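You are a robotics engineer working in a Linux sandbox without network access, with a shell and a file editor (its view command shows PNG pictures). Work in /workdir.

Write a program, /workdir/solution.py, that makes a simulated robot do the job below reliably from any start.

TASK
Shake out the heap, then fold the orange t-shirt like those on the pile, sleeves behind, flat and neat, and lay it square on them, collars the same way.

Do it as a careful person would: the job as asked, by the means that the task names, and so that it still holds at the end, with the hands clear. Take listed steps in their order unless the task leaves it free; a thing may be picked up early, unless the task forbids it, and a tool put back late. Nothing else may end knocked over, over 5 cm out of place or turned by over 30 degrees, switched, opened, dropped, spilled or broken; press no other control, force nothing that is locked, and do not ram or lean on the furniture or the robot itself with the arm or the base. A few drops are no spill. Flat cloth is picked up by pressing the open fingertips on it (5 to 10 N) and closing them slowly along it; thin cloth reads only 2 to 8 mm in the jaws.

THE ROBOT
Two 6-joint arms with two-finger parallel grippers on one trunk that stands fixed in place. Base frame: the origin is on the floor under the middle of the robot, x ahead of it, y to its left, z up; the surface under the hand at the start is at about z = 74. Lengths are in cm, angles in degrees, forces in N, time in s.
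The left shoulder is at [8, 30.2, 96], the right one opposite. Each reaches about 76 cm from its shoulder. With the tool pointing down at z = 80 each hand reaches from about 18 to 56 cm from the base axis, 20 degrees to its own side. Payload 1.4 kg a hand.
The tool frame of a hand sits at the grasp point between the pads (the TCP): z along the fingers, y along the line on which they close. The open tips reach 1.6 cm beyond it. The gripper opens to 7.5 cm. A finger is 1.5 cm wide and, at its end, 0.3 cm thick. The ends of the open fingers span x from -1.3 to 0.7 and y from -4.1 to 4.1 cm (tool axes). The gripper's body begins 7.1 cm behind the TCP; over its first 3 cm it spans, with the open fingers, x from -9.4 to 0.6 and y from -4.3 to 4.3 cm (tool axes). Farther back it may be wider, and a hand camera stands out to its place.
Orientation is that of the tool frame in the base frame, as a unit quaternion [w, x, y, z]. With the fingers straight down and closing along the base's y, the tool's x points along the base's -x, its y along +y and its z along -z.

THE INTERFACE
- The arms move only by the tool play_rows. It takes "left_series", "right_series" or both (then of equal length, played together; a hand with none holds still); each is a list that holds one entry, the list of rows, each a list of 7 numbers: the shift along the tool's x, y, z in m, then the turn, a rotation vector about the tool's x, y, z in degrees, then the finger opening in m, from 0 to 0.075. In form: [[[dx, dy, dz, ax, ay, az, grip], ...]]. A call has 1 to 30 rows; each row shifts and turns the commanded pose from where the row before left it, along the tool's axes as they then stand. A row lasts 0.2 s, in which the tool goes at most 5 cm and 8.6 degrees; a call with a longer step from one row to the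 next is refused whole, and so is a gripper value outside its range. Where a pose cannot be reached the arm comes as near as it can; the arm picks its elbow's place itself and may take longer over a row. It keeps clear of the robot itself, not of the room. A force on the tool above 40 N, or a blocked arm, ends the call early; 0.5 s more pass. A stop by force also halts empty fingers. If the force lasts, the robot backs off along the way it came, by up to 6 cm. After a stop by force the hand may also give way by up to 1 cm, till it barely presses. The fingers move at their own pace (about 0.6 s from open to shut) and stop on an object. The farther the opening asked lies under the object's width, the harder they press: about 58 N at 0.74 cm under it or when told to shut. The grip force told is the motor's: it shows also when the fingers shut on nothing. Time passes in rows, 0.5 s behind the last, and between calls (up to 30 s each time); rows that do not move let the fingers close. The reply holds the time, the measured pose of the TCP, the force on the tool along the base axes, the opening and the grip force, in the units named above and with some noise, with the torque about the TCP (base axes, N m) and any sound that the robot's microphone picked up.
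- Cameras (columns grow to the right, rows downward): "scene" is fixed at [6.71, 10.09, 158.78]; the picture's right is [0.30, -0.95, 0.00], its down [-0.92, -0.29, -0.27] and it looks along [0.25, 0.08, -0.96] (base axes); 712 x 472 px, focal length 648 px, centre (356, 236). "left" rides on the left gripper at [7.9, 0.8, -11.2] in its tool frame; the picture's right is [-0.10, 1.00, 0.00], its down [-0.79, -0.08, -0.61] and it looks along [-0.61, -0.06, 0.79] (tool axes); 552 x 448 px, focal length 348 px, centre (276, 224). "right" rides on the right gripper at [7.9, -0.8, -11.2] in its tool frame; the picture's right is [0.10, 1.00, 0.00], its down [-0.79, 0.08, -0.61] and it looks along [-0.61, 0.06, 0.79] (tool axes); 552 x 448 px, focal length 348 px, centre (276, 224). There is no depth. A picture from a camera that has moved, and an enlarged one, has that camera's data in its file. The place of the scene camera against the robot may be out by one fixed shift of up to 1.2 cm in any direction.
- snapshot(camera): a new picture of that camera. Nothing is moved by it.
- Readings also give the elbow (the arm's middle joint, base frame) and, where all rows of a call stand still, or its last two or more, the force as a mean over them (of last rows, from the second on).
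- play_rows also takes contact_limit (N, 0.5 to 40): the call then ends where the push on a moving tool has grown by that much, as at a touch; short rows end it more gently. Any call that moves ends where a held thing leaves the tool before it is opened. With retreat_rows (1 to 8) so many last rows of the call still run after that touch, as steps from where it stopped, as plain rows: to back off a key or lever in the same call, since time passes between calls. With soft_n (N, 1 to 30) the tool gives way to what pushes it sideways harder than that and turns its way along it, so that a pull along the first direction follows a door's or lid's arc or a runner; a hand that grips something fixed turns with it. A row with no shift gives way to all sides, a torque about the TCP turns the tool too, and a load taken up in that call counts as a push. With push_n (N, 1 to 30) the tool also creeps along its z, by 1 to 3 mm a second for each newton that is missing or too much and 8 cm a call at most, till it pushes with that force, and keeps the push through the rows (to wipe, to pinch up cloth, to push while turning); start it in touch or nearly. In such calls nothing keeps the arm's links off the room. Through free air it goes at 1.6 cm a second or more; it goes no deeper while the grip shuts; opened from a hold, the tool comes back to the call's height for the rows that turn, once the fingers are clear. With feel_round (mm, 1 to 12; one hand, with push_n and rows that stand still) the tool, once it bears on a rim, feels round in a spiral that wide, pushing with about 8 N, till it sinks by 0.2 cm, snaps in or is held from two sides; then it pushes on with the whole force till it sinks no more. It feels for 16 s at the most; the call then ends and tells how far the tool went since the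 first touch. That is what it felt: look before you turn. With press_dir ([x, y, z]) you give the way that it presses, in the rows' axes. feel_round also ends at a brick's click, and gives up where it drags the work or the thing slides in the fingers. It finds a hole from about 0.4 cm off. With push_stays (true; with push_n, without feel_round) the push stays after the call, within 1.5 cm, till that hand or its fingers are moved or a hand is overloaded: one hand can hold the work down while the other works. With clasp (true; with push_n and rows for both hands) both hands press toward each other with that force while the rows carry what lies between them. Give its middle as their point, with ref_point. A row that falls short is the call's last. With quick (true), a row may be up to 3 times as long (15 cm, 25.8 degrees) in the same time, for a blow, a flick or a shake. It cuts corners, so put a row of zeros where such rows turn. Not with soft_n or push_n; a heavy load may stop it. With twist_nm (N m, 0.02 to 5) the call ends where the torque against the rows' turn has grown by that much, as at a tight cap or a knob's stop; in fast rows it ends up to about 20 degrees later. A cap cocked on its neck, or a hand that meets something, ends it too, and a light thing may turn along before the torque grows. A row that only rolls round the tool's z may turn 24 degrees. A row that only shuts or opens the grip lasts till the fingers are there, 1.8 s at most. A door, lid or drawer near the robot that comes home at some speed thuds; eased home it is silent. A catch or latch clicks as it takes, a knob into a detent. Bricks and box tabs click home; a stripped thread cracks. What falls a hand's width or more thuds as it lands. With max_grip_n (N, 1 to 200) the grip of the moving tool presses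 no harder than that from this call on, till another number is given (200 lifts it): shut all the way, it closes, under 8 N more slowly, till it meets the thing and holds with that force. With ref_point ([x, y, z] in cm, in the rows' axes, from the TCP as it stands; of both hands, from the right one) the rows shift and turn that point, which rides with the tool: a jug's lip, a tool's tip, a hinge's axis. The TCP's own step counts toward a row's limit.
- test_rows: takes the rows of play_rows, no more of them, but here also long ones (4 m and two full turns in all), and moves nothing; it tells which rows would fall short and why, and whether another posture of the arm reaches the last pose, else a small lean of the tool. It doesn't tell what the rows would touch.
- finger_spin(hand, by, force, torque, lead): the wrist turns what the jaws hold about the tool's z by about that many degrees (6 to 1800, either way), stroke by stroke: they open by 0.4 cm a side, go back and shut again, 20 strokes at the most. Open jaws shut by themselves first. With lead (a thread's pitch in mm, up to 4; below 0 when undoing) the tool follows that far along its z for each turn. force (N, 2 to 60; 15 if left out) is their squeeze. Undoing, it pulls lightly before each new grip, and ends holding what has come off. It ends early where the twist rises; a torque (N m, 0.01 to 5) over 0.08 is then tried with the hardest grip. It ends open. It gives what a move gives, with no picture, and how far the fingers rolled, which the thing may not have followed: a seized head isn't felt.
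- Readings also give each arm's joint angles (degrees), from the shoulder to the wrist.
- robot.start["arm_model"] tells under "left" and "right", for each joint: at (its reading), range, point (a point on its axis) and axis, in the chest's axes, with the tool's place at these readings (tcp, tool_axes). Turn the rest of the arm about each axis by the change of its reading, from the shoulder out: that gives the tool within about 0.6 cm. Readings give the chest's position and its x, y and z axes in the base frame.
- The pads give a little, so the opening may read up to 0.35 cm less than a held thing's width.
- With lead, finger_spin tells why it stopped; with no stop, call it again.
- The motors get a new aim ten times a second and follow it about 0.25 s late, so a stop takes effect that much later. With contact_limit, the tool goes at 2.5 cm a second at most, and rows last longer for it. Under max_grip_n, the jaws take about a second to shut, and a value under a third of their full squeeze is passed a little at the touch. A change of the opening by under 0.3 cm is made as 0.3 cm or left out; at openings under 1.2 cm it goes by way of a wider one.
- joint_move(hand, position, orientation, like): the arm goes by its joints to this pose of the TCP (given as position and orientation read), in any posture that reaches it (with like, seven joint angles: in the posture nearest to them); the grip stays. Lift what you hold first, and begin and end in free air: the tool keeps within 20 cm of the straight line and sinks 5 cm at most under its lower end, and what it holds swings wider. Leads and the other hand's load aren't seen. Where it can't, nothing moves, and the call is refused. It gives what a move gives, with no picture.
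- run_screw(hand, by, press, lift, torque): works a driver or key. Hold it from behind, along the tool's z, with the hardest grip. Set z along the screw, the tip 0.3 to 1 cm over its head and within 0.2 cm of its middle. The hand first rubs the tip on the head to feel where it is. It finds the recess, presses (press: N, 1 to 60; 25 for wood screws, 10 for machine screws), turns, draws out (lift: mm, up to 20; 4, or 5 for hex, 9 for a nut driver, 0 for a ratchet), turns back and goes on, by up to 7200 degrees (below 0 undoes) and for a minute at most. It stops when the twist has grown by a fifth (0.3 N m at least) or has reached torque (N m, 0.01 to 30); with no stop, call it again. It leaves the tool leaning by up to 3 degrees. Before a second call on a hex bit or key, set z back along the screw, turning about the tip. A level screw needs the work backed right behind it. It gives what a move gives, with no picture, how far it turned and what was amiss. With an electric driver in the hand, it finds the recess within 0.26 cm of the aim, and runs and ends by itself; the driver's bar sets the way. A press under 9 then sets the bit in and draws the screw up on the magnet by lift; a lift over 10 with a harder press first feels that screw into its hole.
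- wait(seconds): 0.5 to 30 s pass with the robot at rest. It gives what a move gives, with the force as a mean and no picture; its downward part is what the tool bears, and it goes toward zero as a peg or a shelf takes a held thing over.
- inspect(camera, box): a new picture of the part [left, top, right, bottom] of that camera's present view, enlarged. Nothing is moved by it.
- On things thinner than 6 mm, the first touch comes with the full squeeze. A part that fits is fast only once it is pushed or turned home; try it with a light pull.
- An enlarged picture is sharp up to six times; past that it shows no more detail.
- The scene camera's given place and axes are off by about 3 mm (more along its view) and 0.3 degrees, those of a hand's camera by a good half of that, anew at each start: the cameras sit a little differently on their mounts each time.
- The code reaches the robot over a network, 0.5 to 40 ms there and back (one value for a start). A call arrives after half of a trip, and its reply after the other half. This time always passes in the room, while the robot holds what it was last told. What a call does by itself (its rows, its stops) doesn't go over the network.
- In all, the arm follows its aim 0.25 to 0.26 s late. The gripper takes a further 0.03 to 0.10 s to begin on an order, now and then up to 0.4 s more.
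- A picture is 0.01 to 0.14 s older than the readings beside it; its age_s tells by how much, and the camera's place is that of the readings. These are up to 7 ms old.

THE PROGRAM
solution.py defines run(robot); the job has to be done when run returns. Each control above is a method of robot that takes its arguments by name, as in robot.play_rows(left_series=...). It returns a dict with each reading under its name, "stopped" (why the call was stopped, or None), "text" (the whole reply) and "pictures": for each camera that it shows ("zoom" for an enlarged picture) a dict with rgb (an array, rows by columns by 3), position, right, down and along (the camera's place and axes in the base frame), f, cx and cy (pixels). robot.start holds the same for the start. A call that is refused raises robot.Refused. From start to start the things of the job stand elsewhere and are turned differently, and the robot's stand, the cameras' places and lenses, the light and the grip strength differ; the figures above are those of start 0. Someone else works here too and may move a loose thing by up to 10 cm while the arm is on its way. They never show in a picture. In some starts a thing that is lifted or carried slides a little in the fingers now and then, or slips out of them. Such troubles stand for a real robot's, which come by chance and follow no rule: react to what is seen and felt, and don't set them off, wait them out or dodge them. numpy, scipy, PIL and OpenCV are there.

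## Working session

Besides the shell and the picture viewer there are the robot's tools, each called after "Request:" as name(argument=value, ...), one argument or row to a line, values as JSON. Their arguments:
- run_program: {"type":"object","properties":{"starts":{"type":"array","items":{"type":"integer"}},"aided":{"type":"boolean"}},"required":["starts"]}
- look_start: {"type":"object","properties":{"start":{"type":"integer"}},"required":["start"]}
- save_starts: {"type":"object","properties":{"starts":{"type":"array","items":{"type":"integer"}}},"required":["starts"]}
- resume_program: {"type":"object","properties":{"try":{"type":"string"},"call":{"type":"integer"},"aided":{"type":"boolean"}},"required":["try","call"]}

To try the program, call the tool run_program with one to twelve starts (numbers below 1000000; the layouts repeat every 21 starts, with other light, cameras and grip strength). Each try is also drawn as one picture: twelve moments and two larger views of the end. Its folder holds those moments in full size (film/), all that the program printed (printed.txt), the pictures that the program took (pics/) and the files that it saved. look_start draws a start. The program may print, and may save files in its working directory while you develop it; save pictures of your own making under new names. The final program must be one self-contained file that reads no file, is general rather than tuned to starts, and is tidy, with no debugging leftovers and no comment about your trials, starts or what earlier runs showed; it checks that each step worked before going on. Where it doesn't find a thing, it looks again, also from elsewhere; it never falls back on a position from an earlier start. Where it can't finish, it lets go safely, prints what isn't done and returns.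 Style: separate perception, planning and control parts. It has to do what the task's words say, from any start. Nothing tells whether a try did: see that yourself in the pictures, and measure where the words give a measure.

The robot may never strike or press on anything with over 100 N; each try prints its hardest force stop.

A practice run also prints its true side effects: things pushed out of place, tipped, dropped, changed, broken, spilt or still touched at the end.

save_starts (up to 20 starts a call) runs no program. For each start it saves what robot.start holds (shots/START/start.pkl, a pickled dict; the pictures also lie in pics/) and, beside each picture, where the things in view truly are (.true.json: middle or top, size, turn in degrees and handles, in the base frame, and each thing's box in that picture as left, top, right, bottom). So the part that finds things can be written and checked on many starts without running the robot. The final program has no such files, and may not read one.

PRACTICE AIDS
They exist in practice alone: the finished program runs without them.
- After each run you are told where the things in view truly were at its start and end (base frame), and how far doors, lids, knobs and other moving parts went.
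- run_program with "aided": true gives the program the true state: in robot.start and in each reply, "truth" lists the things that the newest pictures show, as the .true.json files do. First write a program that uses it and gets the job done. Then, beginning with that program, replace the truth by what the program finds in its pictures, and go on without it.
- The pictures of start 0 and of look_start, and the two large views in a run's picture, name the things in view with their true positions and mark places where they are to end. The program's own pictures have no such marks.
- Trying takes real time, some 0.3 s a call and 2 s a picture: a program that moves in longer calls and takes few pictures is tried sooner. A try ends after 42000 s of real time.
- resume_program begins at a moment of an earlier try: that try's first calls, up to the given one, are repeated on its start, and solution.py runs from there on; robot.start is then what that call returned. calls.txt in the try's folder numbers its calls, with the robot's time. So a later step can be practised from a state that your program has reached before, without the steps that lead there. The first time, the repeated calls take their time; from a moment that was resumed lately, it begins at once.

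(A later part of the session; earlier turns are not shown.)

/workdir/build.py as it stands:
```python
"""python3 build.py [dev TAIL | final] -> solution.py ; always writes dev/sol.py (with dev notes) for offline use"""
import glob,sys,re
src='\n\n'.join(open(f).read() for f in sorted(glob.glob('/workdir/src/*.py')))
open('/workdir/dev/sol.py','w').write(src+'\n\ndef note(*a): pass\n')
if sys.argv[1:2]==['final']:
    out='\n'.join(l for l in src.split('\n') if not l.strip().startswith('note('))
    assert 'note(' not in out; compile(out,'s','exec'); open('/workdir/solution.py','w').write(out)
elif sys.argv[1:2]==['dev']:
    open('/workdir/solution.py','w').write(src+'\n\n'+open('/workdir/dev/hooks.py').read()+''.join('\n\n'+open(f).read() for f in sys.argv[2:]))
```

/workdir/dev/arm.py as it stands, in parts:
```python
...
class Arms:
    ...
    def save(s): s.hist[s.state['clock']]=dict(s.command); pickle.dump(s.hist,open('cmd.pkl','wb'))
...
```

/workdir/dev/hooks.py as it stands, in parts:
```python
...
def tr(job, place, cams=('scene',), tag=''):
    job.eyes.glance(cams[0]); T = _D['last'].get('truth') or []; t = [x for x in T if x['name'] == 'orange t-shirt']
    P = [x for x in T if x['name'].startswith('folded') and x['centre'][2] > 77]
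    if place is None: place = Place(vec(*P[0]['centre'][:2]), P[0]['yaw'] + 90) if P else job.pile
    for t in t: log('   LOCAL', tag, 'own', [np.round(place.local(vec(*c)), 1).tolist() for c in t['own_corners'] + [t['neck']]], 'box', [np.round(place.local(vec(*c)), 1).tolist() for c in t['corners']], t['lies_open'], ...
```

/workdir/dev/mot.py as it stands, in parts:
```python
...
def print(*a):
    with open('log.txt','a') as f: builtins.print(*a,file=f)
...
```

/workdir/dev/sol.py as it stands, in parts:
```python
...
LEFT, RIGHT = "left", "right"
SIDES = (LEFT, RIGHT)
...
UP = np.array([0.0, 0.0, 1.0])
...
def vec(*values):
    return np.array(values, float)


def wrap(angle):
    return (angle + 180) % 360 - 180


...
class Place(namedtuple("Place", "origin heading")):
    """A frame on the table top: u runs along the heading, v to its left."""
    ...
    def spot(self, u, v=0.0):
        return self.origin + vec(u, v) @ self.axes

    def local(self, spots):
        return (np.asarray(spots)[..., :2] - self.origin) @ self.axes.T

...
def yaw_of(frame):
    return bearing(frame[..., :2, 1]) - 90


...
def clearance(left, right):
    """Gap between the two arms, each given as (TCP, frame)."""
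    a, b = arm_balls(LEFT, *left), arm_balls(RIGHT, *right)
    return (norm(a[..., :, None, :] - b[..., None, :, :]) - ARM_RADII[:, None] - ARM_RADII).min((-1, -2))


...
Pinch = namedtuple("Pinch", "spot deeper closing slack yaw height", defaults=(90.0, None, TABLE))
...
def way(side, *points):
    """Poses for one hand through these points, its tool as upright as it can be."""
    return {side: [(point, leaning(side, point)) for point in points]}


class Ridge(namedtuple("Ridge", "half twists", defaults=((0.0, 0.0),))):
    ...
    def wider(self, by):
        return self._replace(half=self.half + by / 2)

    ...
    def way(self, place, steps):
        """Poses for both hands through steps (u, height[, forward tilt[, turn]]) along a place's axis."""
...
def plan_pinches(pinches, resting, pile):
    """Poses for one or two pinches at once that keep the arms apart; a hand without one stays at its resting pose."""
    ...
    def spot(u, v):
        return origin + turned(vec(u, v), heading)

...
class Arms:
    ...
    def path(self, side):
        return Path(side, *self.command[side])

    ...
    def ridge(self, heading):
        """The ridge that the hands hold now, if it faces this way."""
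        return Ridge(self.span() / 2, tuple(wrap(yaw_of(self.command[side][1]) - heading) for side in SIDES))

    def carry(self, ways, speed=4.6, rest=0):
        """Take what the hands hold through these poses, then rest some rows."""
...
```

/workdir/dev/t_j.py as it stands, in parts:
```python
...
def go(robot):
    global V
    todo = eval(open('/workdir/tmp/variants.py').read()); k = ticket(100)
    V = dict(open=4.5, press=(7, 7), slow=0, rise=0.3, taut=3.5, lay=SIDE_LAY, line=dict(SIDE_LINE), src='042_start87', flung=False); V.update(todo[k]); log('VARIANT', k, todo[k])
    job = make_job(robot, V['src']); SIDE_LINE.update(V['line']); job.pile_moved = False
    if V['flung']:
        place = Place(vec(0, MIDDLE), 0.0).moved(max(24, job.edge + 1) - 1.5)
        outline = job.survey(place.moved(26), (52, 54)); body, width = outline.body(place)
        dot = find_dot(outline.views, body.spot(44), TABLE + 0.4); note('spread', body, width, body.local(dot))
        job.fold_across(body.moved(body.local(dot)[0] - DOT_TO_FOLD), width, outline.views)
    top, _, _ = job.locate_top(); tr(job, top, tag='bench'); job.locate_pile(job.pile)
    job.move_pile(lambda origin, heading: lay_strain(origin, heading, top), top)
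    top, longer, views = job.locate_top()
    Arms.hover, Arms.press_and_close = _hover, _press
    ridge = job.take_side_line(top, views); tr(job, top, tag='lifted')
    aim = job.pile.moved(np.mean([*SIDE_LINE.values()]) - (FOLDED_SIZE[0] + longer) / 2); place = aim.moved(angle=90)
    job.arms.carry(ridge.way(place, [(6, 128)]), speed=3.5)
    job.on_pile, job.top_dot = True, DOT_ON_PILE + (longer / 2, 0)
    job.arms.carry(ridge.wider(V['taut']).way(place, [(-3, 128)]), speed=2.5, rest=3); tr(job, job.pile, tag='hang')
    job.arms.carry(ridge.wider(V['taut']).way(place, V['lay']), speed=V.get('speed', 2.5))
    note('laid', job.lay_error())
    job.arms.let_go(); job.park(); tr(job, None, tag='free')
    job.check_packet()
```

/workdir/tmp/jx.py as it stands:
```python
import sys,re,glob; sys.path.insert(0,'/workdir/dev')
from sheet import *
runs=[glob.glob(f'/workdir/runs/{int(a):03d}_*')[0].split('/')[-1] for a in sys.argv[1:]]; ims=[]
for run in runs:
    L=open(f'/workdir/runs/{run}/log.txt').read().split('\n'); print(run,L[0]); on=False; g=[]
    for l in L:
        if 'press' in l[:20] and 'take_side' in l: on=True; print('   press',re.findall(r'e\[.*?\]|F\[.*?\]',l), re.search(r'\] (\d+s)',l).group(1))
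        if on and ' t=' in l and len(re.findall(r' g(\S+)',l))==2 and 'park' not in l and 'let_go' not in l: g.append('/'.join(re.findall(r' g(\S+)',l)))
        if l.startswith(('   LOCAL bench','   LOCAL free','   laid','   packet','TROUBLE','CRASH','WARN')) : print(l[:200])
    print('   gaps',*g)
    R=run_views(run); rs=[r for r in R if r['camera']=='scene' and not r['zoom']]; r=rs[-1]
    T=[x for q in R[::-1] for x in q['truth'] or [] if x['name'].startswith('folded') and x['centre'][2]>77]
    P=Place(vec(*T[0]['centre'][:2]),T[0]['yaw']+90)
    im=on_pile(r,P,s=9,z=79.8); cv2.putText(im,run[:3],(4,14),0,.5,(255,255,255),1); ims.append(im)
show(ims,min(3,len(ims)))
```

View /workdir/tmp/m.png

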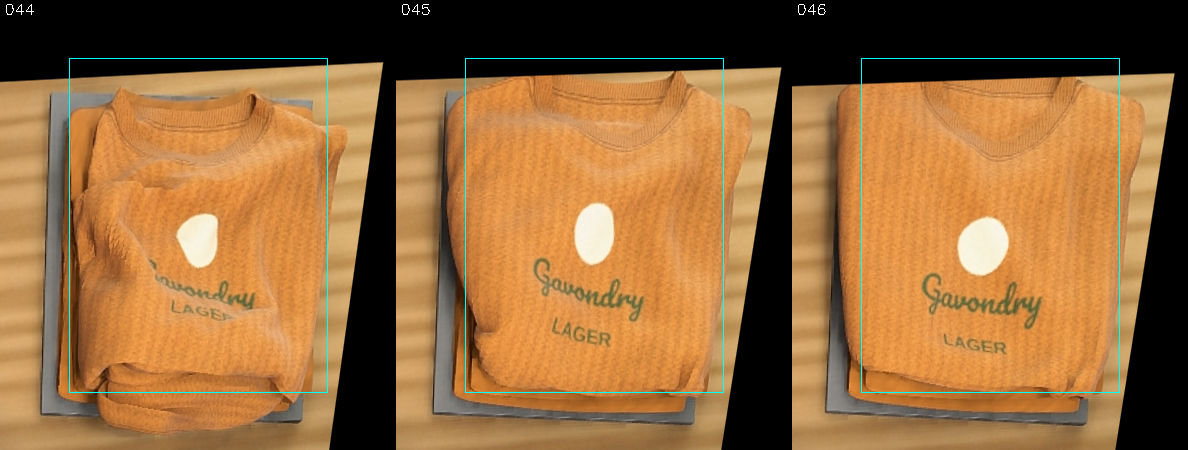

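```bash
cd /workdir
python3 - <<'E'
p='dev/t_j.py'; s=open(p).read()
s=s.replace("way(place, [(-3, 128)])","way(place, [(V['lay'][0][0] - 0.5, 128)])")
s=s.replace("""    job.arms.carry(ridge.wider(V['taut']).way(place, V['lay']), speed=V.get('speed', 2.5))
""","""    W = ridge.wider(V['taut']).way(place, V['lay'])
    for a, b in zip([0] + V.get('snap', []), V.get('snap', []) + [99]):
        job.arms.carry({s: W[s][a:b] for s in W}, speed=V.get('speed', 2.5))
        if b < 99: tr(job, job.pile, tag=f'leg{b}')
""")
s=s.replace("open=4.5, press=(7, 7), slow=0","open=6.5, press=(3, 7), slow=8")
open(p,'w').write(s)
E
cat > tmp/variants.py <<'E'
[dict(lay=[(-10,126.5),(6,108),(25,104.5),(14,106),(-11.3,86,20),(-14.3,82.2,30)], snap=[2,3,4]),
 dict(open=7.5, slow=10, line={'left':2.5,'right':26.5}, lay=[(-10,126.5),(6,108),(28,100),(14,103),(-11.3,86,20),(-14.3,82.2,30)]),
]
E
rm -f tmp/tk/*; python3 build.py dev dev/t_j.py
```

```text
(no output)
```

Request:
resume_program(
  try="042_start87",
  call=73,
  aided=true,
)

```text
start 87: the program ran to its end; ended at 197 s after 45 calls; force stops 0; side effects: shirt board was pushed out of place; picture: runs/047_start87/film.png
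truly, at the start (base frame, cm): orange t-shirt middle [31.4, 23.5, 78.1], its own corners (two of the hem, then the upper outer ends) [[21.9, 22.2, 74.9], [32.3, 25.7, 74.1], [22.8, 12.8, 74.8], [23.9, 29.9, 74.1]], the middle of its top edge [42.0, 20.0, 74.4], 12% lying open
truly, at the end (base frame, cm): orange t-shirt middle [48.1, -18.2, 80.2], its own corners (two of the hem, then the upper outer ends) [[61.6, -16.6, 80.0], [58.1, -25.8, 79.3], [53.5, -18.3, 80.0], [57.6, -22.2, 79.2]], the middle of its top edge [66.1, -22.8, 79.1], 31% lying open; folded orange t-shirt middle [49.1, -19.0, 77.9], turned -98.0 degrees; folded orange t-shirt middle [48.6, -18.2, 76.0], turned -100.0 degrees; shirt board middle [49.1, -18.1, 74.5], turned -100.0 degrees
```

Request:
resume_program(
  try="042_start87",
  call=73,
  aided=true,
)

```text
start 87: the program ran to its end; ended at 197 s after 40 calls; force stops 0; side effects: shirt board was pushed out of place; picture: runs/048_start87/film.png
truly, at the start (base frame, cm): orange t-shirt middle [31.4, 23.5, 78.1], its own corners (two of the hem, then the upper outer ends) [[21.9, 22.2, 74.9], [32.3, 25.7, 74.1], [22.8, 12.8, 74.8], [23.9, 29.9, 74.1]], the middle of its top edge [42.0, 20.0, 74.4], 12% lying open
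truly, at the end (base frame, cm): orange t-shirt middle [49.5, -19.6, 80.2], its own corners (two of the hem, then the upper outer ends) [[63.4, -17.6, 79.7], [59.0, -28.7, 80.0], [56.2, -19.5, 80.4], [54.7, -21.5, 79.5]], the middle of its top edge [67.5, -21.0, 79.1], 30% lying open; folded orange t-shirt middle [50.1, -18.7, 77.9], turned -99.0 degrees; folded orange t-shirt middle [49.6, -18.0, 76.0], turned -102.0 degrees; shirt board middle [50.0, -18.4, 74.5], turned -101.0 degrees
truly, parts that move: left curtain slides from 0 (shut) to 806 (open) mm: 644.6 at the start, 644.6 to 644.6 on the way, 644.6 at the end
```

```bash
cd /workdir; rm -f tmp/m.png; python3 tmp/jx.py 46 47 48; grep LOCAL runs/047*/log.txt | cut -c1-200; ls runs/047*/pics | tr '\n' ' '
```

```text
046_start87 VARIANT 2 {'open': 6.5, 'press': (3, 7), 'slow': 8}
   LOCAL bench own [[29.7, 21.0], [26.8, -20.1], [25.2, -20.0], [23.0, 29.5], [36.1, -0.2]] box [[24.6, -27.1], [24.1, 30.9], [2.0, 23.3], [0.9, -22.8]] 0.5 77.1
   press ['e[ 0.6 -0.2  0.6]', 'F[1 0 9]', 'e[1.3 2.4 5.1]', 'F[ 2  0 12]'] 57s
   laid [ 0.3  0.  -3. ]
   LOCAL free own [[15.1, 10.3], [13.1, -8.8], [5.0, -0.1], [7.6, 4.7], [18.2, -1.4]] box [[14.1, -16.5], [15.2, 16.3], [-15.1, 12.9], [-17.3, -13.3]] 0.32 82.6
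   packet [0.2 0.2] 0.0 [ 0.3 -0.7] 0.62
   gaps 0.67/0.67 0.38/0.59 0.36/0.59 0.36/0.59 0.32/0.57
047_start87 VARIANT 0 {'lay': [(-10, 126.5), (6, 108), (25, 104.5), (14, 106), (-11.3, 86, 20), (-14.3, 82.2, 30)], 'snap': [2, 3, 4]}
   LOCAL bench own [[29.7, 21.0], [26.8, -20.1], [25.2, -20.0], [23.0, 29.5], [36.1, -0.2]] box [[24.6, -27.1], [24.1, 30.9], [2.0, 23.3], [0.9, -22.8]] 0.5 77.1
   press ['e[ 0.5 -0.2  0.5]', 'F[0 1 8]', 'e[1.1 2.2 5. ]', 'F[ 5  2 13]'] 88s
   laid [ 0.9 -0.2  0. ]
   LOCAL free own [[12.5, 3.6], [10.8, -6.1], [4.9, 0.4], [9.6, -2.6], [18.1, -1.7]] box [[13.8, -16.6], [15.1, 14.7], [-16.1, 11.0], [-16.4, -13.9]] 0.31 83.1
   packet [ 0.9 -0. ] 0.0 [ 0.3 -0.5] 0.42
   gaps 0.59/0.61 0.55/0.38 0.36/0.38 0.36/0.38 0.36/0.38 0.36/0.38 0.36/0.38 0.34/0.36
048_start87 VARIANT 1 {'open': 7.5, 'slow': 10, 'line': {'left': 2.5, 'right': 26.5}, 'lay': [(-10, 126.5), (6, 108), (28, 100), (14, 103), (-11.3, 86, 20), (-14.3, 82.2, 30)]}
   LOCAL bench own [[29.7, 21.0], [26.8, -20.1], [25.2, -20.0], [23.0, 29.5], [36.1, -0.2]] box [[24.6, -27.1], [24.1, 30.9], [2.0, 23.3], [0.9, -22.8]] 0.5 77.1
   press ['e[2.4 0.3 1. ]', 'F[-1  2 11]', 'e[2.4 0.8 4.3]', 'F[ 1  2 10]'] 85s
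   laid [ 1.8 -1.4  3. ]
   LOCAL free own [[13.6, 3.2], [11.4, -8.5], [6.9, -0.0], [5.8, -2.3], [18.3, 0.6]] box [[16.3, -13.8], [14.8, 14.7], [-16.6, 9.9], [-16.5, -12.6]] 0.3 83.3
   packet [ 1.3 -1.2] 0.0 [ 0.4 -0.5] 0.22
   gaps 0.5/0.76 0.27/0.67 0.25/0.67 0.23/0.67 0.23/0.63 0.23/0.63
   LOCAL bench own [[29.7, 21.0], [26.8, -20.1], [25.2, -20.0], [23.0, 29.5], [36.1, -0.2]] box [[24.6, -27.1], [24.1, 30.9], [2.0, 23.3], [0.9, -22.8]] 0.5 77.1
   LOCAL lifted own [[27.9, -6.4], [27.7, -9.1], [19.5, -11.1], [18.3, 0.5], [31.8, -8.7]] box [[32.9, -8.0], [33.2, -7.0], [2.5, -0.4], [0.4, -11.8]] 0.1 123.0
   LOCAL hang own [[9.5, -11.4], [10.7, -13.6], [3.5, -12.3], [10.6, -4.1], [13.9, -15.4]] box [[16.3, -14.7], [12.4, -4.1], [-15.6, -6.3], [-14.7, -13.3]] 0.09 128.8
   LOCAL leg2 own [[11.8, -3.7], [11.1, 2.2], [3.0, 0.1], [10.9, -4.0], [15.7, 1.4]] box [[12.4, -5.7], [17.8, 3.2], [-18.2, 7.1], [-13.5, -0.6]] 0.14 109.5
   LOCAL leg3 own [[12.7, 8.6], [10.1, 21.4], [2.6, 19.2], [9.4, -3.5], [16.7, 22.8]] box [[9.4, -3.5], [18.5, 24.3], [-17.6, 25.8], [-13.0, 3.1]] 0.26 105.6
   LOCAL leg4 own [[12.1, 10.0], [10.1, 12.0], [2.3, 8.4], [9.6, -2.6], [16.6, 13.3]] box [[9.6, -2.6], [17.2, 18.2], [-18.4, 14.9], [-13.0, 2.5]] 0.18 106.6
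   LOCAL free own [[12.5, 3.6], [10.8, -6.1], [4.9, 0.4], [9.6, -2.6], [18.1, -1.7]] box [[13.8, -16.6], [15.1, 14.7], [-16.1, 11.0], [-16.4, -13.9]] 0.31 83.1
095_left.json 095_left.png 096_scene.json 096_scene.png 097_scene.json 097_scene.png 098_scene.json 098_scene.png 100_right.json 100_right.png 114_scene.json 114_scene.png 116_right.json 116_right.png 118_scene.json 118_scene.png 120_left.json 120_left.png 121_right.json 121_right.png 125_scene.json 125_scene.png 128_scene.json 128_scene.png 130_scene.json 130_scene.png 132_scene.json 132_scene.png 134_scene.json 134_scene.png 136_scene.json 136_scene.png 139_scene.json 139_scene.png 140_scene.json 140_scene.png 142_right.json 142_right.png 
```

View /workdir/tmp/m.png

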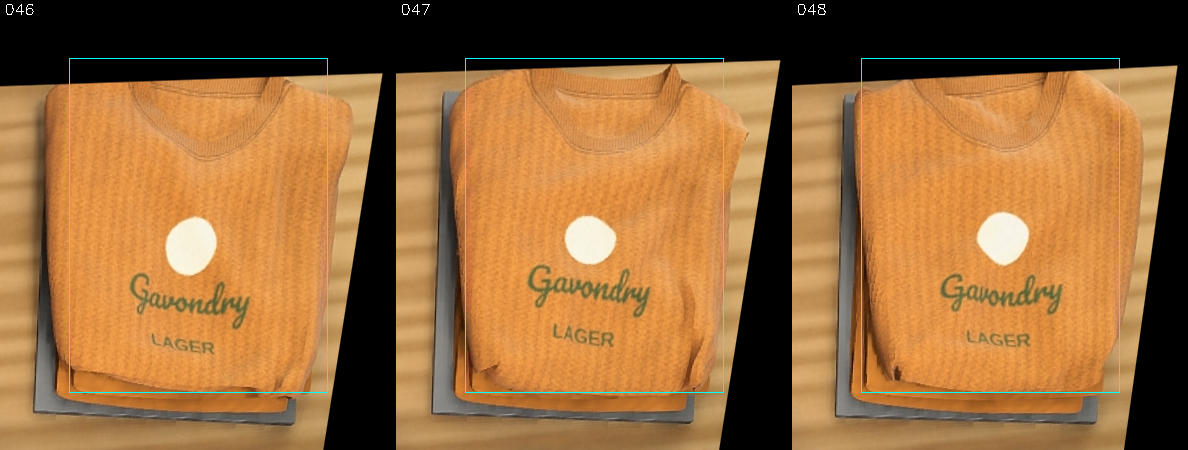

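```bash
cd /workdir; rm -f tmp/m.png; python3 - <<'E'
from PIL import Image
fs=['125','128','130','132','134','136']
ims=[Image.open(f'runs/047_start87/pics/{f}_scene.png').convert('RGB') for f in fs]
W=Image.new('RGB',(3*560,2*472))
for i,im in enumerate(ims): W.paste(im.crop((152 if i else 0,0,712 if i else 560,472)),(i%3*560,i//3*472))
W.save('tmp/m.png')
E
ls runs/047_start87/film
```

```text
00_132s.png
01_135s.png
02_135s.png
03_153s.png
04_154s.png
05_172s.png
06_172s.png
07_183s.png
08_185s.png
09_190s.png
10_195s.png
11_197s.png
```

View /workdir/tmp/m.png

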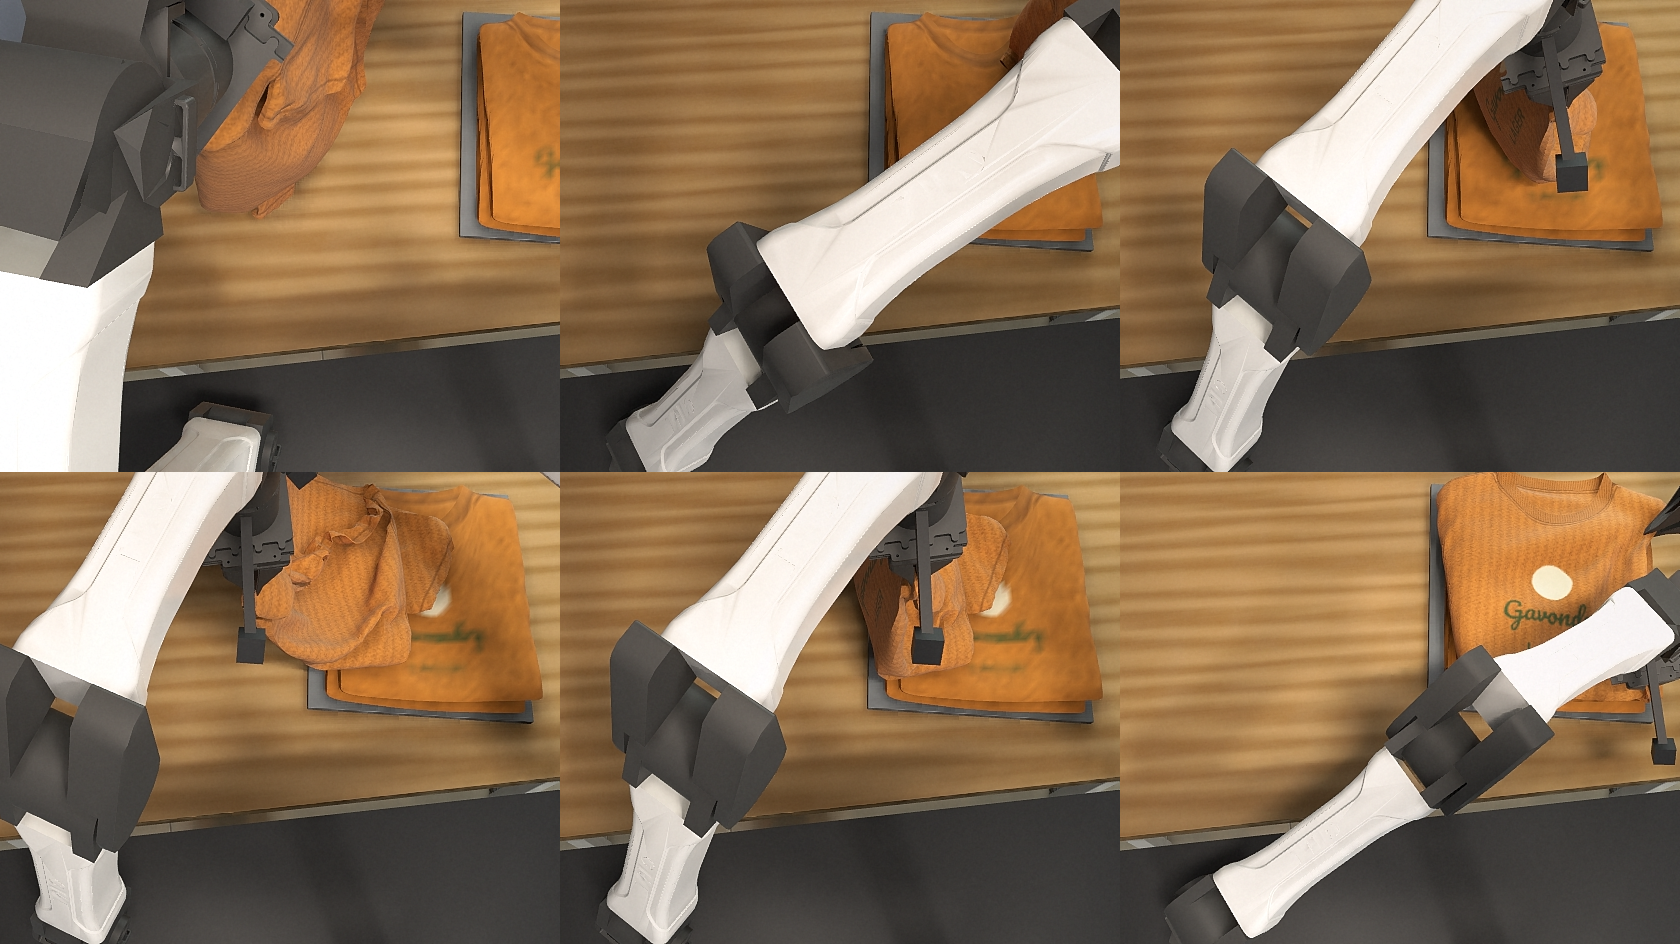

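```bash
cd /workdir; rm -f tmp/m.png; python3 - <<'E'
from PIL import Image
import glob
fs=sorted(glob.glob('runs/047_start87/film/*'))[7:10]+sorted(glob.glob('runs/048_start87/film/*'))[6:9]
ims=[Image.open(f).convert('RGB') for f in fs]; print(ims[0].size,fs)
w,h=ims[0].size; s=600/w; ims=[im.resize((600,int(h*s))) for im in ims]; h=int(h*s)
W=Image.new('RGB',(1800,2*h))
for i,im in enumerate(ims): W.paste(im,(i%3*600,i//3*h))
W.save('tmp/m.png')
E
```

```text
(640, 400) ['runs/047_start87/film/07_183s.png', 'runs/047_start87/film/08_185s.png', 'runs/047_start87/film/09_190s.png', 'runs/048_start87/film/06_174s.png', 'runs/048_start87/film/07_179s.png', 'runs/048_start87/film/08_189s.png']
```

View /workdir/tmp/m.png

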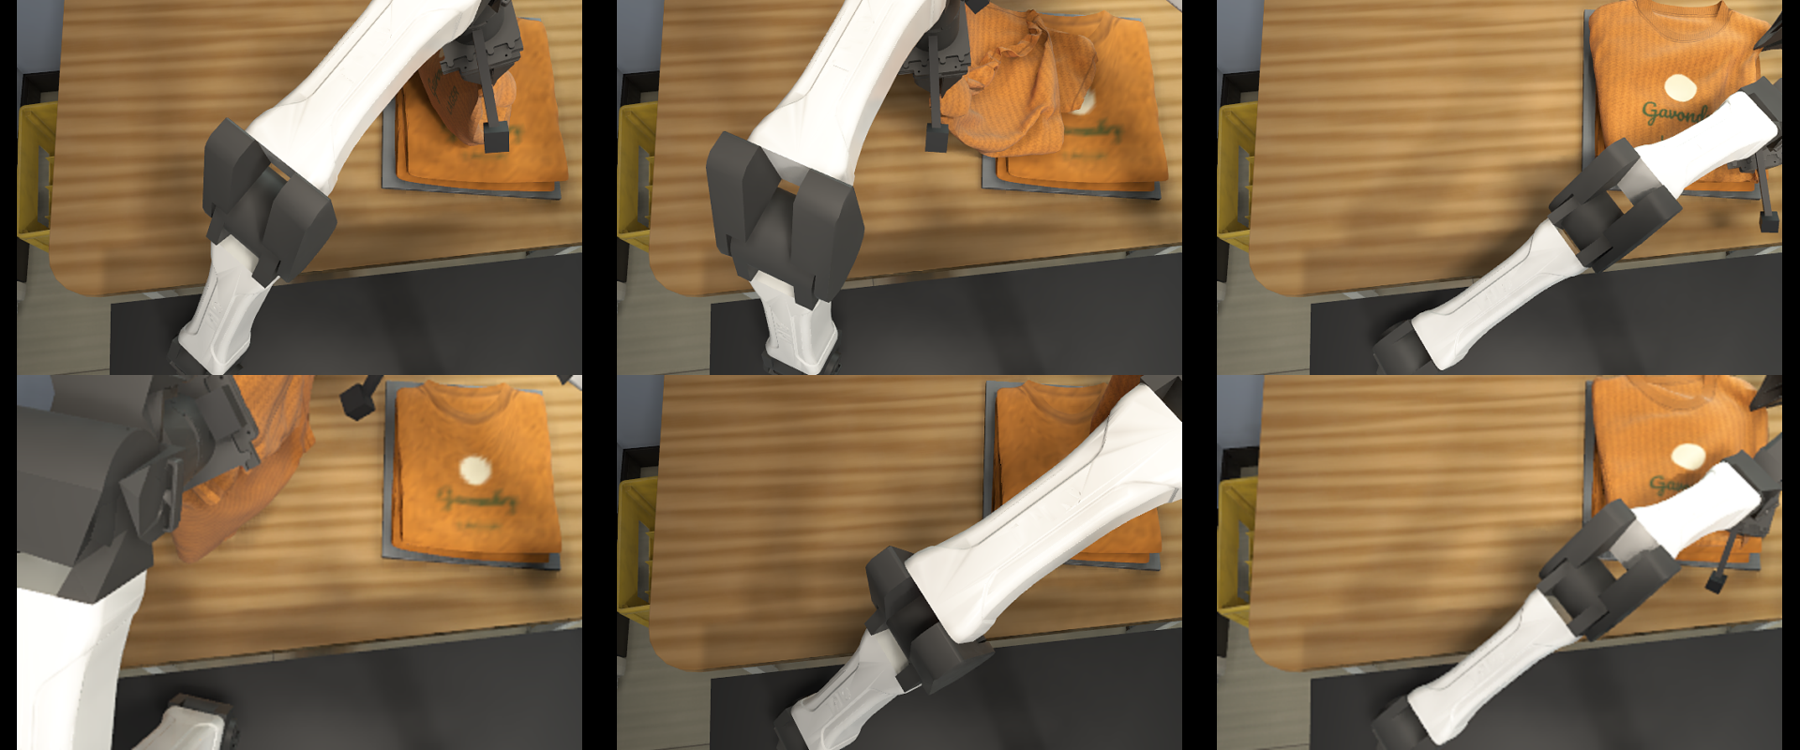

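```bash
cd /workdir; cat > tmp/variants.py <<'E'
[dict(line={'left':0.7,'right':26.5}, lay=[(-10,126.5),(6,108),(27.5,104.5,0,-12),(14,106,0,-3),(-11.3,86,20),(-14.3,82.2,30)]),
 dict(open=7.5, slow=10, press=(6,7), line={'left':0.7,'right':26.0}, lay=[(-10,126.5),(6,108),(27.5,104.5,0,-12),(14,106,0,-3),(-11.3,86,20),(-14.3,82.2,30)]),
 dict(open=5.5, slow=8, press=(1,4), line={'left':0.7,'right':25.5}, lay=[(-10,126.5),(6,108),(27.5,104.5,0,-12),(14,106,0,-3),(-11.3,86,20),(-14.3,82.2,30)]),
]
E
rm -f tmp/tk/*; grep -h -A3 "press_and_close<pinch<take_side\|press_and_close<pinch<lay" runs/041_start74/log.txt runs/040*/log.txt | cut -c1-220 | head
```

```text
#138 [press_and_close<pinch<take_side_line] 74s t=240.4 | l [26.1 21.6 75.8] e[ 1.1 -0.4  0.8] 2d F[ 0 -1 10] g0.61 | r [47.   6.4 76. ] e[2.4 2.9 4.3] 9d F[-3 -2 10] g0.75
   ridge Ridge(half=np.float64(13.230344979028896), twists=(np.float64(-100.66478174742463), np.float64(-67.69230535710574)))
#139 [carry<take_side_line<fold] 85s t=244.2 | l [ 29.4  25.9 120.5] e[ 0.2 -0.4 -1. ] 2d F[ 1  1 -3] g0.26 | r [ 49.7  10.3 117.9] e[-0.5  0.7 -3.1] 5d F[-1  0 -4] g0.7
#140 [carry<_lay<fold] 43s t=246.8 | l [ 37.3  -3.9 122.7] e[ 0.6  0.6 -0.5] 3d F[ 1 -1  2] g0.26 | r [ 56.8 -21.6 123.2] e[-0.4  0.7  0.1] 2d F[-8  1 -7] g0.7
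```

Request:
resume_program(
  try="042_start87",
  call=73,
  aided=true,
)

```text
start 87: the program ran to its end; ended at 196 s after 40 calls; force stops 0; side effects: shirt board was pushed out of place; picture: runs/049_start87/film.png
truly, at the start (base frame, cm): orange t-shirt middle [31.4, 23.5, 78.1], its own corners (two of the hem, then the upper outer ends) [[21.9, 22.2, 74.9], [32.3, 25.7, 74.1], [22.8, 12.8, 74.8], [23.9, 29.9, 74.1]], the middle of its top edge [42.0, 20.0, 74.4], 12% lying open
truly, at the end (base frame, cm): orange t-shirt middle [49.5, -18.8, 80.2], its own corners (two of the hem, then the upper outer ends) [[61.8, -15.8, 79.0], [60.4, -27.3, 79.7], [54.1, -16.6, 79.9], [55.3, -22.4, 79.2]], the middle of its top edge [68.0, -21.5, 79.1], 30% lying open; folded orange t-shirt middle [50.3, -18.8, 77.9], turned -100.0 degrees; folded orange t-shirt middle [49.8, -18.1, 76.0], turned -102.0 degrees; shirt board middle [50.2, -18.5, 74.5], turned -101.0 degrees
truly, parts that move: left curtain slides from 0 (shut) to 806 (open) mm: 644.6 at the start, 644.6 to 644.6 on the way, 644.6 at the end
```

Request:
resume_program(
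  try="042_start87",
  call=73,
  aided=true,
)

```text
start 87: the program ran to its end; ended at 196 s after 40 calls; force stops 0; side effects: shirt board was pushed out of place; picture: runs/050_start87/film.png
truly, at the start (base frame, cm): orange t-shirt middle [31.4, 23.5, 78.1], its own corners (two of the hem, then the upper outer ends) [[21.9, 22.2, 74.9], [32.3, 25.7, 74.1], [22.8, 12.8, 74.8], [23.9, 29.9, 74.1]], the middle of its top edge [42.0, 20.0, 74.4], 12% lying open
truly, at the end (base frame, cm): orange t-shirt middle [48.0, -17.9, 80.2], its own corners (two of the hem, then the upper outer ends) [[59.3, -12.8, 79.1], [56.6, -25.1, 79.9], [53.4, -16.9, 79.5], [53.8, -19.6, 79.0]], the middle of its top edge [66.4, -20.8, 79.1], 31% lying open; folded orange t-shirt middle [49.0, -18.2, 77.9], turned -99.0 degrees; folded orange t-shirt middle [48.5, -17.5, 76.0], turned -101.0 degrees; shirt board middle [48.9, -17.9, 74.5], turned -100.0 degrees
truly, parts that move: left curtain slides from 0 (shut) to 806 (open) mm: 644.6 at the start, 644.6 to 644.6 on the way, 644.6 at the end
```

Request:
resume_program(
  try="042_start87",
  call=73,
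  aided=true,
)

```text
start 87: the program ran to its end; ended at 194 s after 40 calls; force stops 0; side effects: shirt board was pushed out of place; picture: runs/051_start87/film.png
truly, at the start (base frame, cm): orange t-shirt middle [31.4, 23.5, 78.1], its own corners (two of the hem, then the upper outer ends) [[21.9, 22.2, 74.9], [32.3, 25.7, 74.1], [22.8, 12.8, 74.8], [23.9, 29.9, 74.1]], the middle of its top edge [42.0, 20.0, 74.4], 12% lying open
truly, at the end (base frame, cm): orange t-shirt middle [47.2, -17.2, 80.4], its own corners (two of the hem, then the upper outer ends) [[46.1, -18.4, 79.1], [56.1, -25.1, 79.5], [54.1, -17.5, 80.4], [53.8, -18.8, 79.0]], the middle of its top edge [65.7, -23.0, 79.1], 31% lying open; folded orange t-shirt middle [48.9, -18.5, 77.9], turned -98.0 degrees; folded orange t-shirt middle [48.4, -17.7, 76.0], turned -101.0 degrees; shirt board middle [48.9, -18.0, 74.5], turned -100.0 degrees
```

```bash
cd /workdir; rm -f tmp/m.png; python3 tmp/jx.py 49 50 51 | grep -v bench
```

```text
049_start87 VARIANT 0 {'line': {'left': 0.7, 'right': 26.5}, 'lay': [(-10, 126.5), (6, 108), (27.5, 104.5, 0, -12), (14, 106, 0, -3), (-11.3, 86, 20), (-14.3, 82.2, 30)]}
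   press ['e[2.6 0.1 0.9]', 'F[ 1  1 12]', 'e[2.3 1.2 4.2]', 'F[ 2  3 12]'] 60s
   laid [ 2.3 -1.2  0. ]
   LOCAL free own [[11.4, 4.8], [12.3, -6.8], [4.0, 2.5], [6.3, -3.0], [18.6, 0.4]] box [[16.6, -12.8], [14.7, 14.8], [-16.2, 12.5], [-16.4, -13.2]] 0.3 82.9
   packet [ 2.1 -0.9] 0.0 [ 0.3 -0.4] 0.08
   gaps 0.29/0.69 0.27/0.63 0.27/0.63 0.27/0.63 0.25/0.61 0.25/0.63
050_start87 VARIANT 1 {'open': 7.5, 'slow': 10, 'press': (6, 7), 'line': {'left': 0.7, 'right': 26.0}, 'lay': [(-10, 126.5), (6, 108), (27.5, 104.5, 0, -12), (14, 106, 0, -3), (-11.3, 86, 20), (-14.3, 82.2, 30)]}
   press ['e[3.3 0.1 1.1]', 'F[ 2  0 13]', 'e[2.4 1.1 4.1]', 'F[ 0  0 11]'] 62s
   laid [ 2.4 -1.5  0. ]
   LOCAL free own [[9.9, 6.7], [9.4, -5.9], [4.8, 1.6], [5.7, -1.0], [18.3, 0.1]] box [[16.6, -11.9], [13.7, 16.3], [-17.8, 11.4], [-16.3, -13.6]] 0.31 83.0
   packet [ 1.8 -1.4] 0.0 [ 0.4 -0.1] 0.52
   gaps 0.34/0.71 0.32/0.63 0.32/0.63 0.29/0.63 0.29/0.4 0.29/0.4
051_start87 VARIANT 2 {'open': 5.5, 'slow': 8, 'press': (1, 4), 'line': {'left': 0.7, 'right': 25.5}, 'lay': [(-10, 126.5), (6, 108), (27.5, 104.5, 0, -12), (14, 106, 0, -3), (-11.3, 86, 20), (-14.3, 82.2, 30)]}
   press ['e[ 0.5 -0.   0.2]', 'F[3 0 3]', 'e[0.9 1.5 3.9]', 'F[0 0 9]'] 51s
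   laid [ 2.4 -0.9 -5.5]
   LOCAL free own [[-2.1, -1.0], [8.9, -5.8], [5.6, 1.3], [5.5, -0.0], [18.0, -2.0]] box [[12.9, -16.9], [14.9, 15.0], [-16.4, 12.9], [-17.7, -12.9]] 0.31 83.6
   packet [ 2.1 -0.5] 0.0 [ 0.3 -0. ] 0.05
   gaps 0.36/0.61 0.34/0.57 0.34/0.57 0.34/0.57 0.32/0.38 0.32/0.38
```

View /workdir/tmp/m.png

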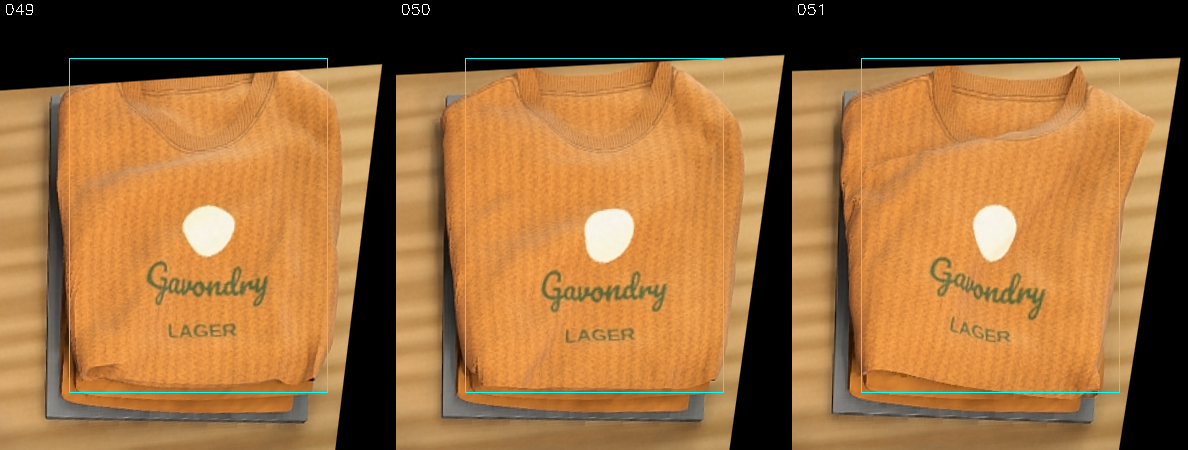

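```bash
cd /workdir; for r in 044 045 046 047 048 049 050 051; do echo $r $(grep -E "hover [lr]|ridge" runs/${r}*/log.txt | sed 's/np.float64//g; s/\([0-9]\.[0-9]\)[0-9]*/\1/g' | tr '\n' ' ' | tr -s ' '); done
python3 - <<'E'
import sys; sys.path.insert(0,'/workdir/dev')
from off import *
pile=Place(vec(50,-18),-11)
for top in (Place(vec(35.8,36.4),-39.7),Place(vec(35.3,34.3),-37.6),Place(vec(34.4,35),-42),Place(vec(36.5,33),-35)):
  for B,A in ((1.0,26.2),):
   for tw,sl,slB in ((8,6,25),(6,5,30),(10,5,20)):
    P={LEFT:Pinch(top.spot(B,-14.3),0,top.heading+90,slB,top.heading),RIGHT:Pinch(top.spot(A,-14.3),0,top.heading+90+tw,sl,top.heading)}
    try:
        o=plan_pinches(P,None,pile); print(top.heading,tw,sl,slB,[(round(wrap(yaw_of(o[s][1])-top.heading)),round(np.degrees(np.arccos(-o[s][1][2,2])))) for s in SIDES],round(clearance(o[LEFT],o[RIGHT]),1),round(clearance(*[(o[s][0]+8*UP,o[s][1]) for s in SIDES]),1), [np.round(top.local(top.origin+o[s][1][:2,2]),2) for s in SIDES])
    except Trouble as e: print(e)
E
```

```text
044 hover l [27.2 23.3] c50 yaw -43 lean 0 shift [-0.6 1.1] hover r [45.5 8.1] c50 yaw -61 lean 30 shift [0.5 0.7] ridge Ridge(half=(11.7), twists=((-85.0), (-111.6)))
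045 hover l [27.2 23.3] c50 yaw -43 lean 0 shift [-0.5 0.9] hover r [45.5 8.1] c50 yaw -61 lean 30 shift [0.4 1.1] ridge Ridge(half=(11.6), twists=((-84.7), (-111.9)))
046 hover l [27.2 23.3] c50 yaw -43 lean 0 shift [-0.6 1.1] hover r [45.5 8.1] c50 yaw -61 lean 30 shift [0.3 1.2] ridge Ridge(half=(11.6), twists=((-85.0), (-112.1)))
047 hover l [27.2 23.3] c50 yaw -43 lean 0 shift [-0.5 1.1] hover r [45.5 8.1] c50 yaw -61 lean 30 shift [0.3 1.1] ridge Ridge(half=(11.7), twists=((-85.2), (-112.0)))
048 hover l [27.8 22.8] c50 yaw -63 lean 15 shift [-1. 0.5] hover r [46.3 7.5] c50 yaw -22 lean 30 shift [-0.7 0.3] ridge Ridge(half=(12.2), twists=((-113.9), (-72.4)))
049 hover l [26.4 24. ] c50 yaw -62 lean 8 shift [-0.7 0.9] hover r [46.3 7.5] c50 yaw -22 lean 30 shift [-0.9 0.5] ridge Ridge(half=(12.9), twists=((-113.5), (-72.8)))
050 hover l [26.4 24. ] c50 yaw -62 lean 8 shift [-0.8 1.1] hover r [45.9 7.8] c50 yaw -22 lean 30 shift [-0.2 -0.1] ridge Ridge(half=(12.2), twists=((-113.9), (-71.3)))
051 hover l [26.4 24. ] c50 yaw -42 lean 0 shift [-0.6 1.3] hover r [45.5 8.1] c50 yaw -61 lean 30 shift [0.5 0.5] ridge Ridge(half=(11.8), twists=((-84.5), (-111.4)))
-39.7 8 6 25 [(-19, 8), (18, 38)] 2.8 2.8 [array([ 0.1, -0. ]), array([0.6, 0.2])]
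the cloth lies out of reach
-39.7 10 5 20 [(-19, 8), (18, 38)] 2.8 2.8 [array([ 0.1, -0. ]), array([0.6, 0.2])]
-37.6 8 6 25 [(-17, 8), (14, 38)] 2.8 2.8 [array([ 0.1, -0. ]), array([0.6, 0.1])]
-37.6 6 5 30 [(-17, 8), (14, 38)] 2.8 2.8 [array([ 0.1, -0. ]), array([0.6, 0.1])]
-37.6 10 5 20 [(-17, 8), (14, 38)] 2.8 2.8 [array([ 0.1, -0. ]), array([0.6, 0.1])]
-42 8 6 25 [(-11, 8), (11, 23)] 2.9 2.9 [array([-0.1,  0. ]), array([0.4, 0.1])]
-42 6 5 30 [(-11, 8), (11, 23)] 2.9 2.9 [array([-0.1,  0. ]), array([0.4, 0.1])]
-42 10 5 20 [(-11, 8), (11, 23)] 2.9 2.9 [array([-0.1,  0. ]), array([0.4, 0.1])]
-35 8 6 25 [(-22, 15), (10, 38)] 3.6 3.6 [array([ 0.2, -0.1]), array([0.6, 0.1])]
-35 6 5 30 [(-22, 15), (10, 38)] 3.6 3.6 [array([ 0.2, -0.1]), array([0.6, 0.1])]
-35 10 5 20 [(-22, 15), (10, 38)] 3.6 3.6 [array([ 0.2, -0.1]), array([0.6, 0.1])]
```

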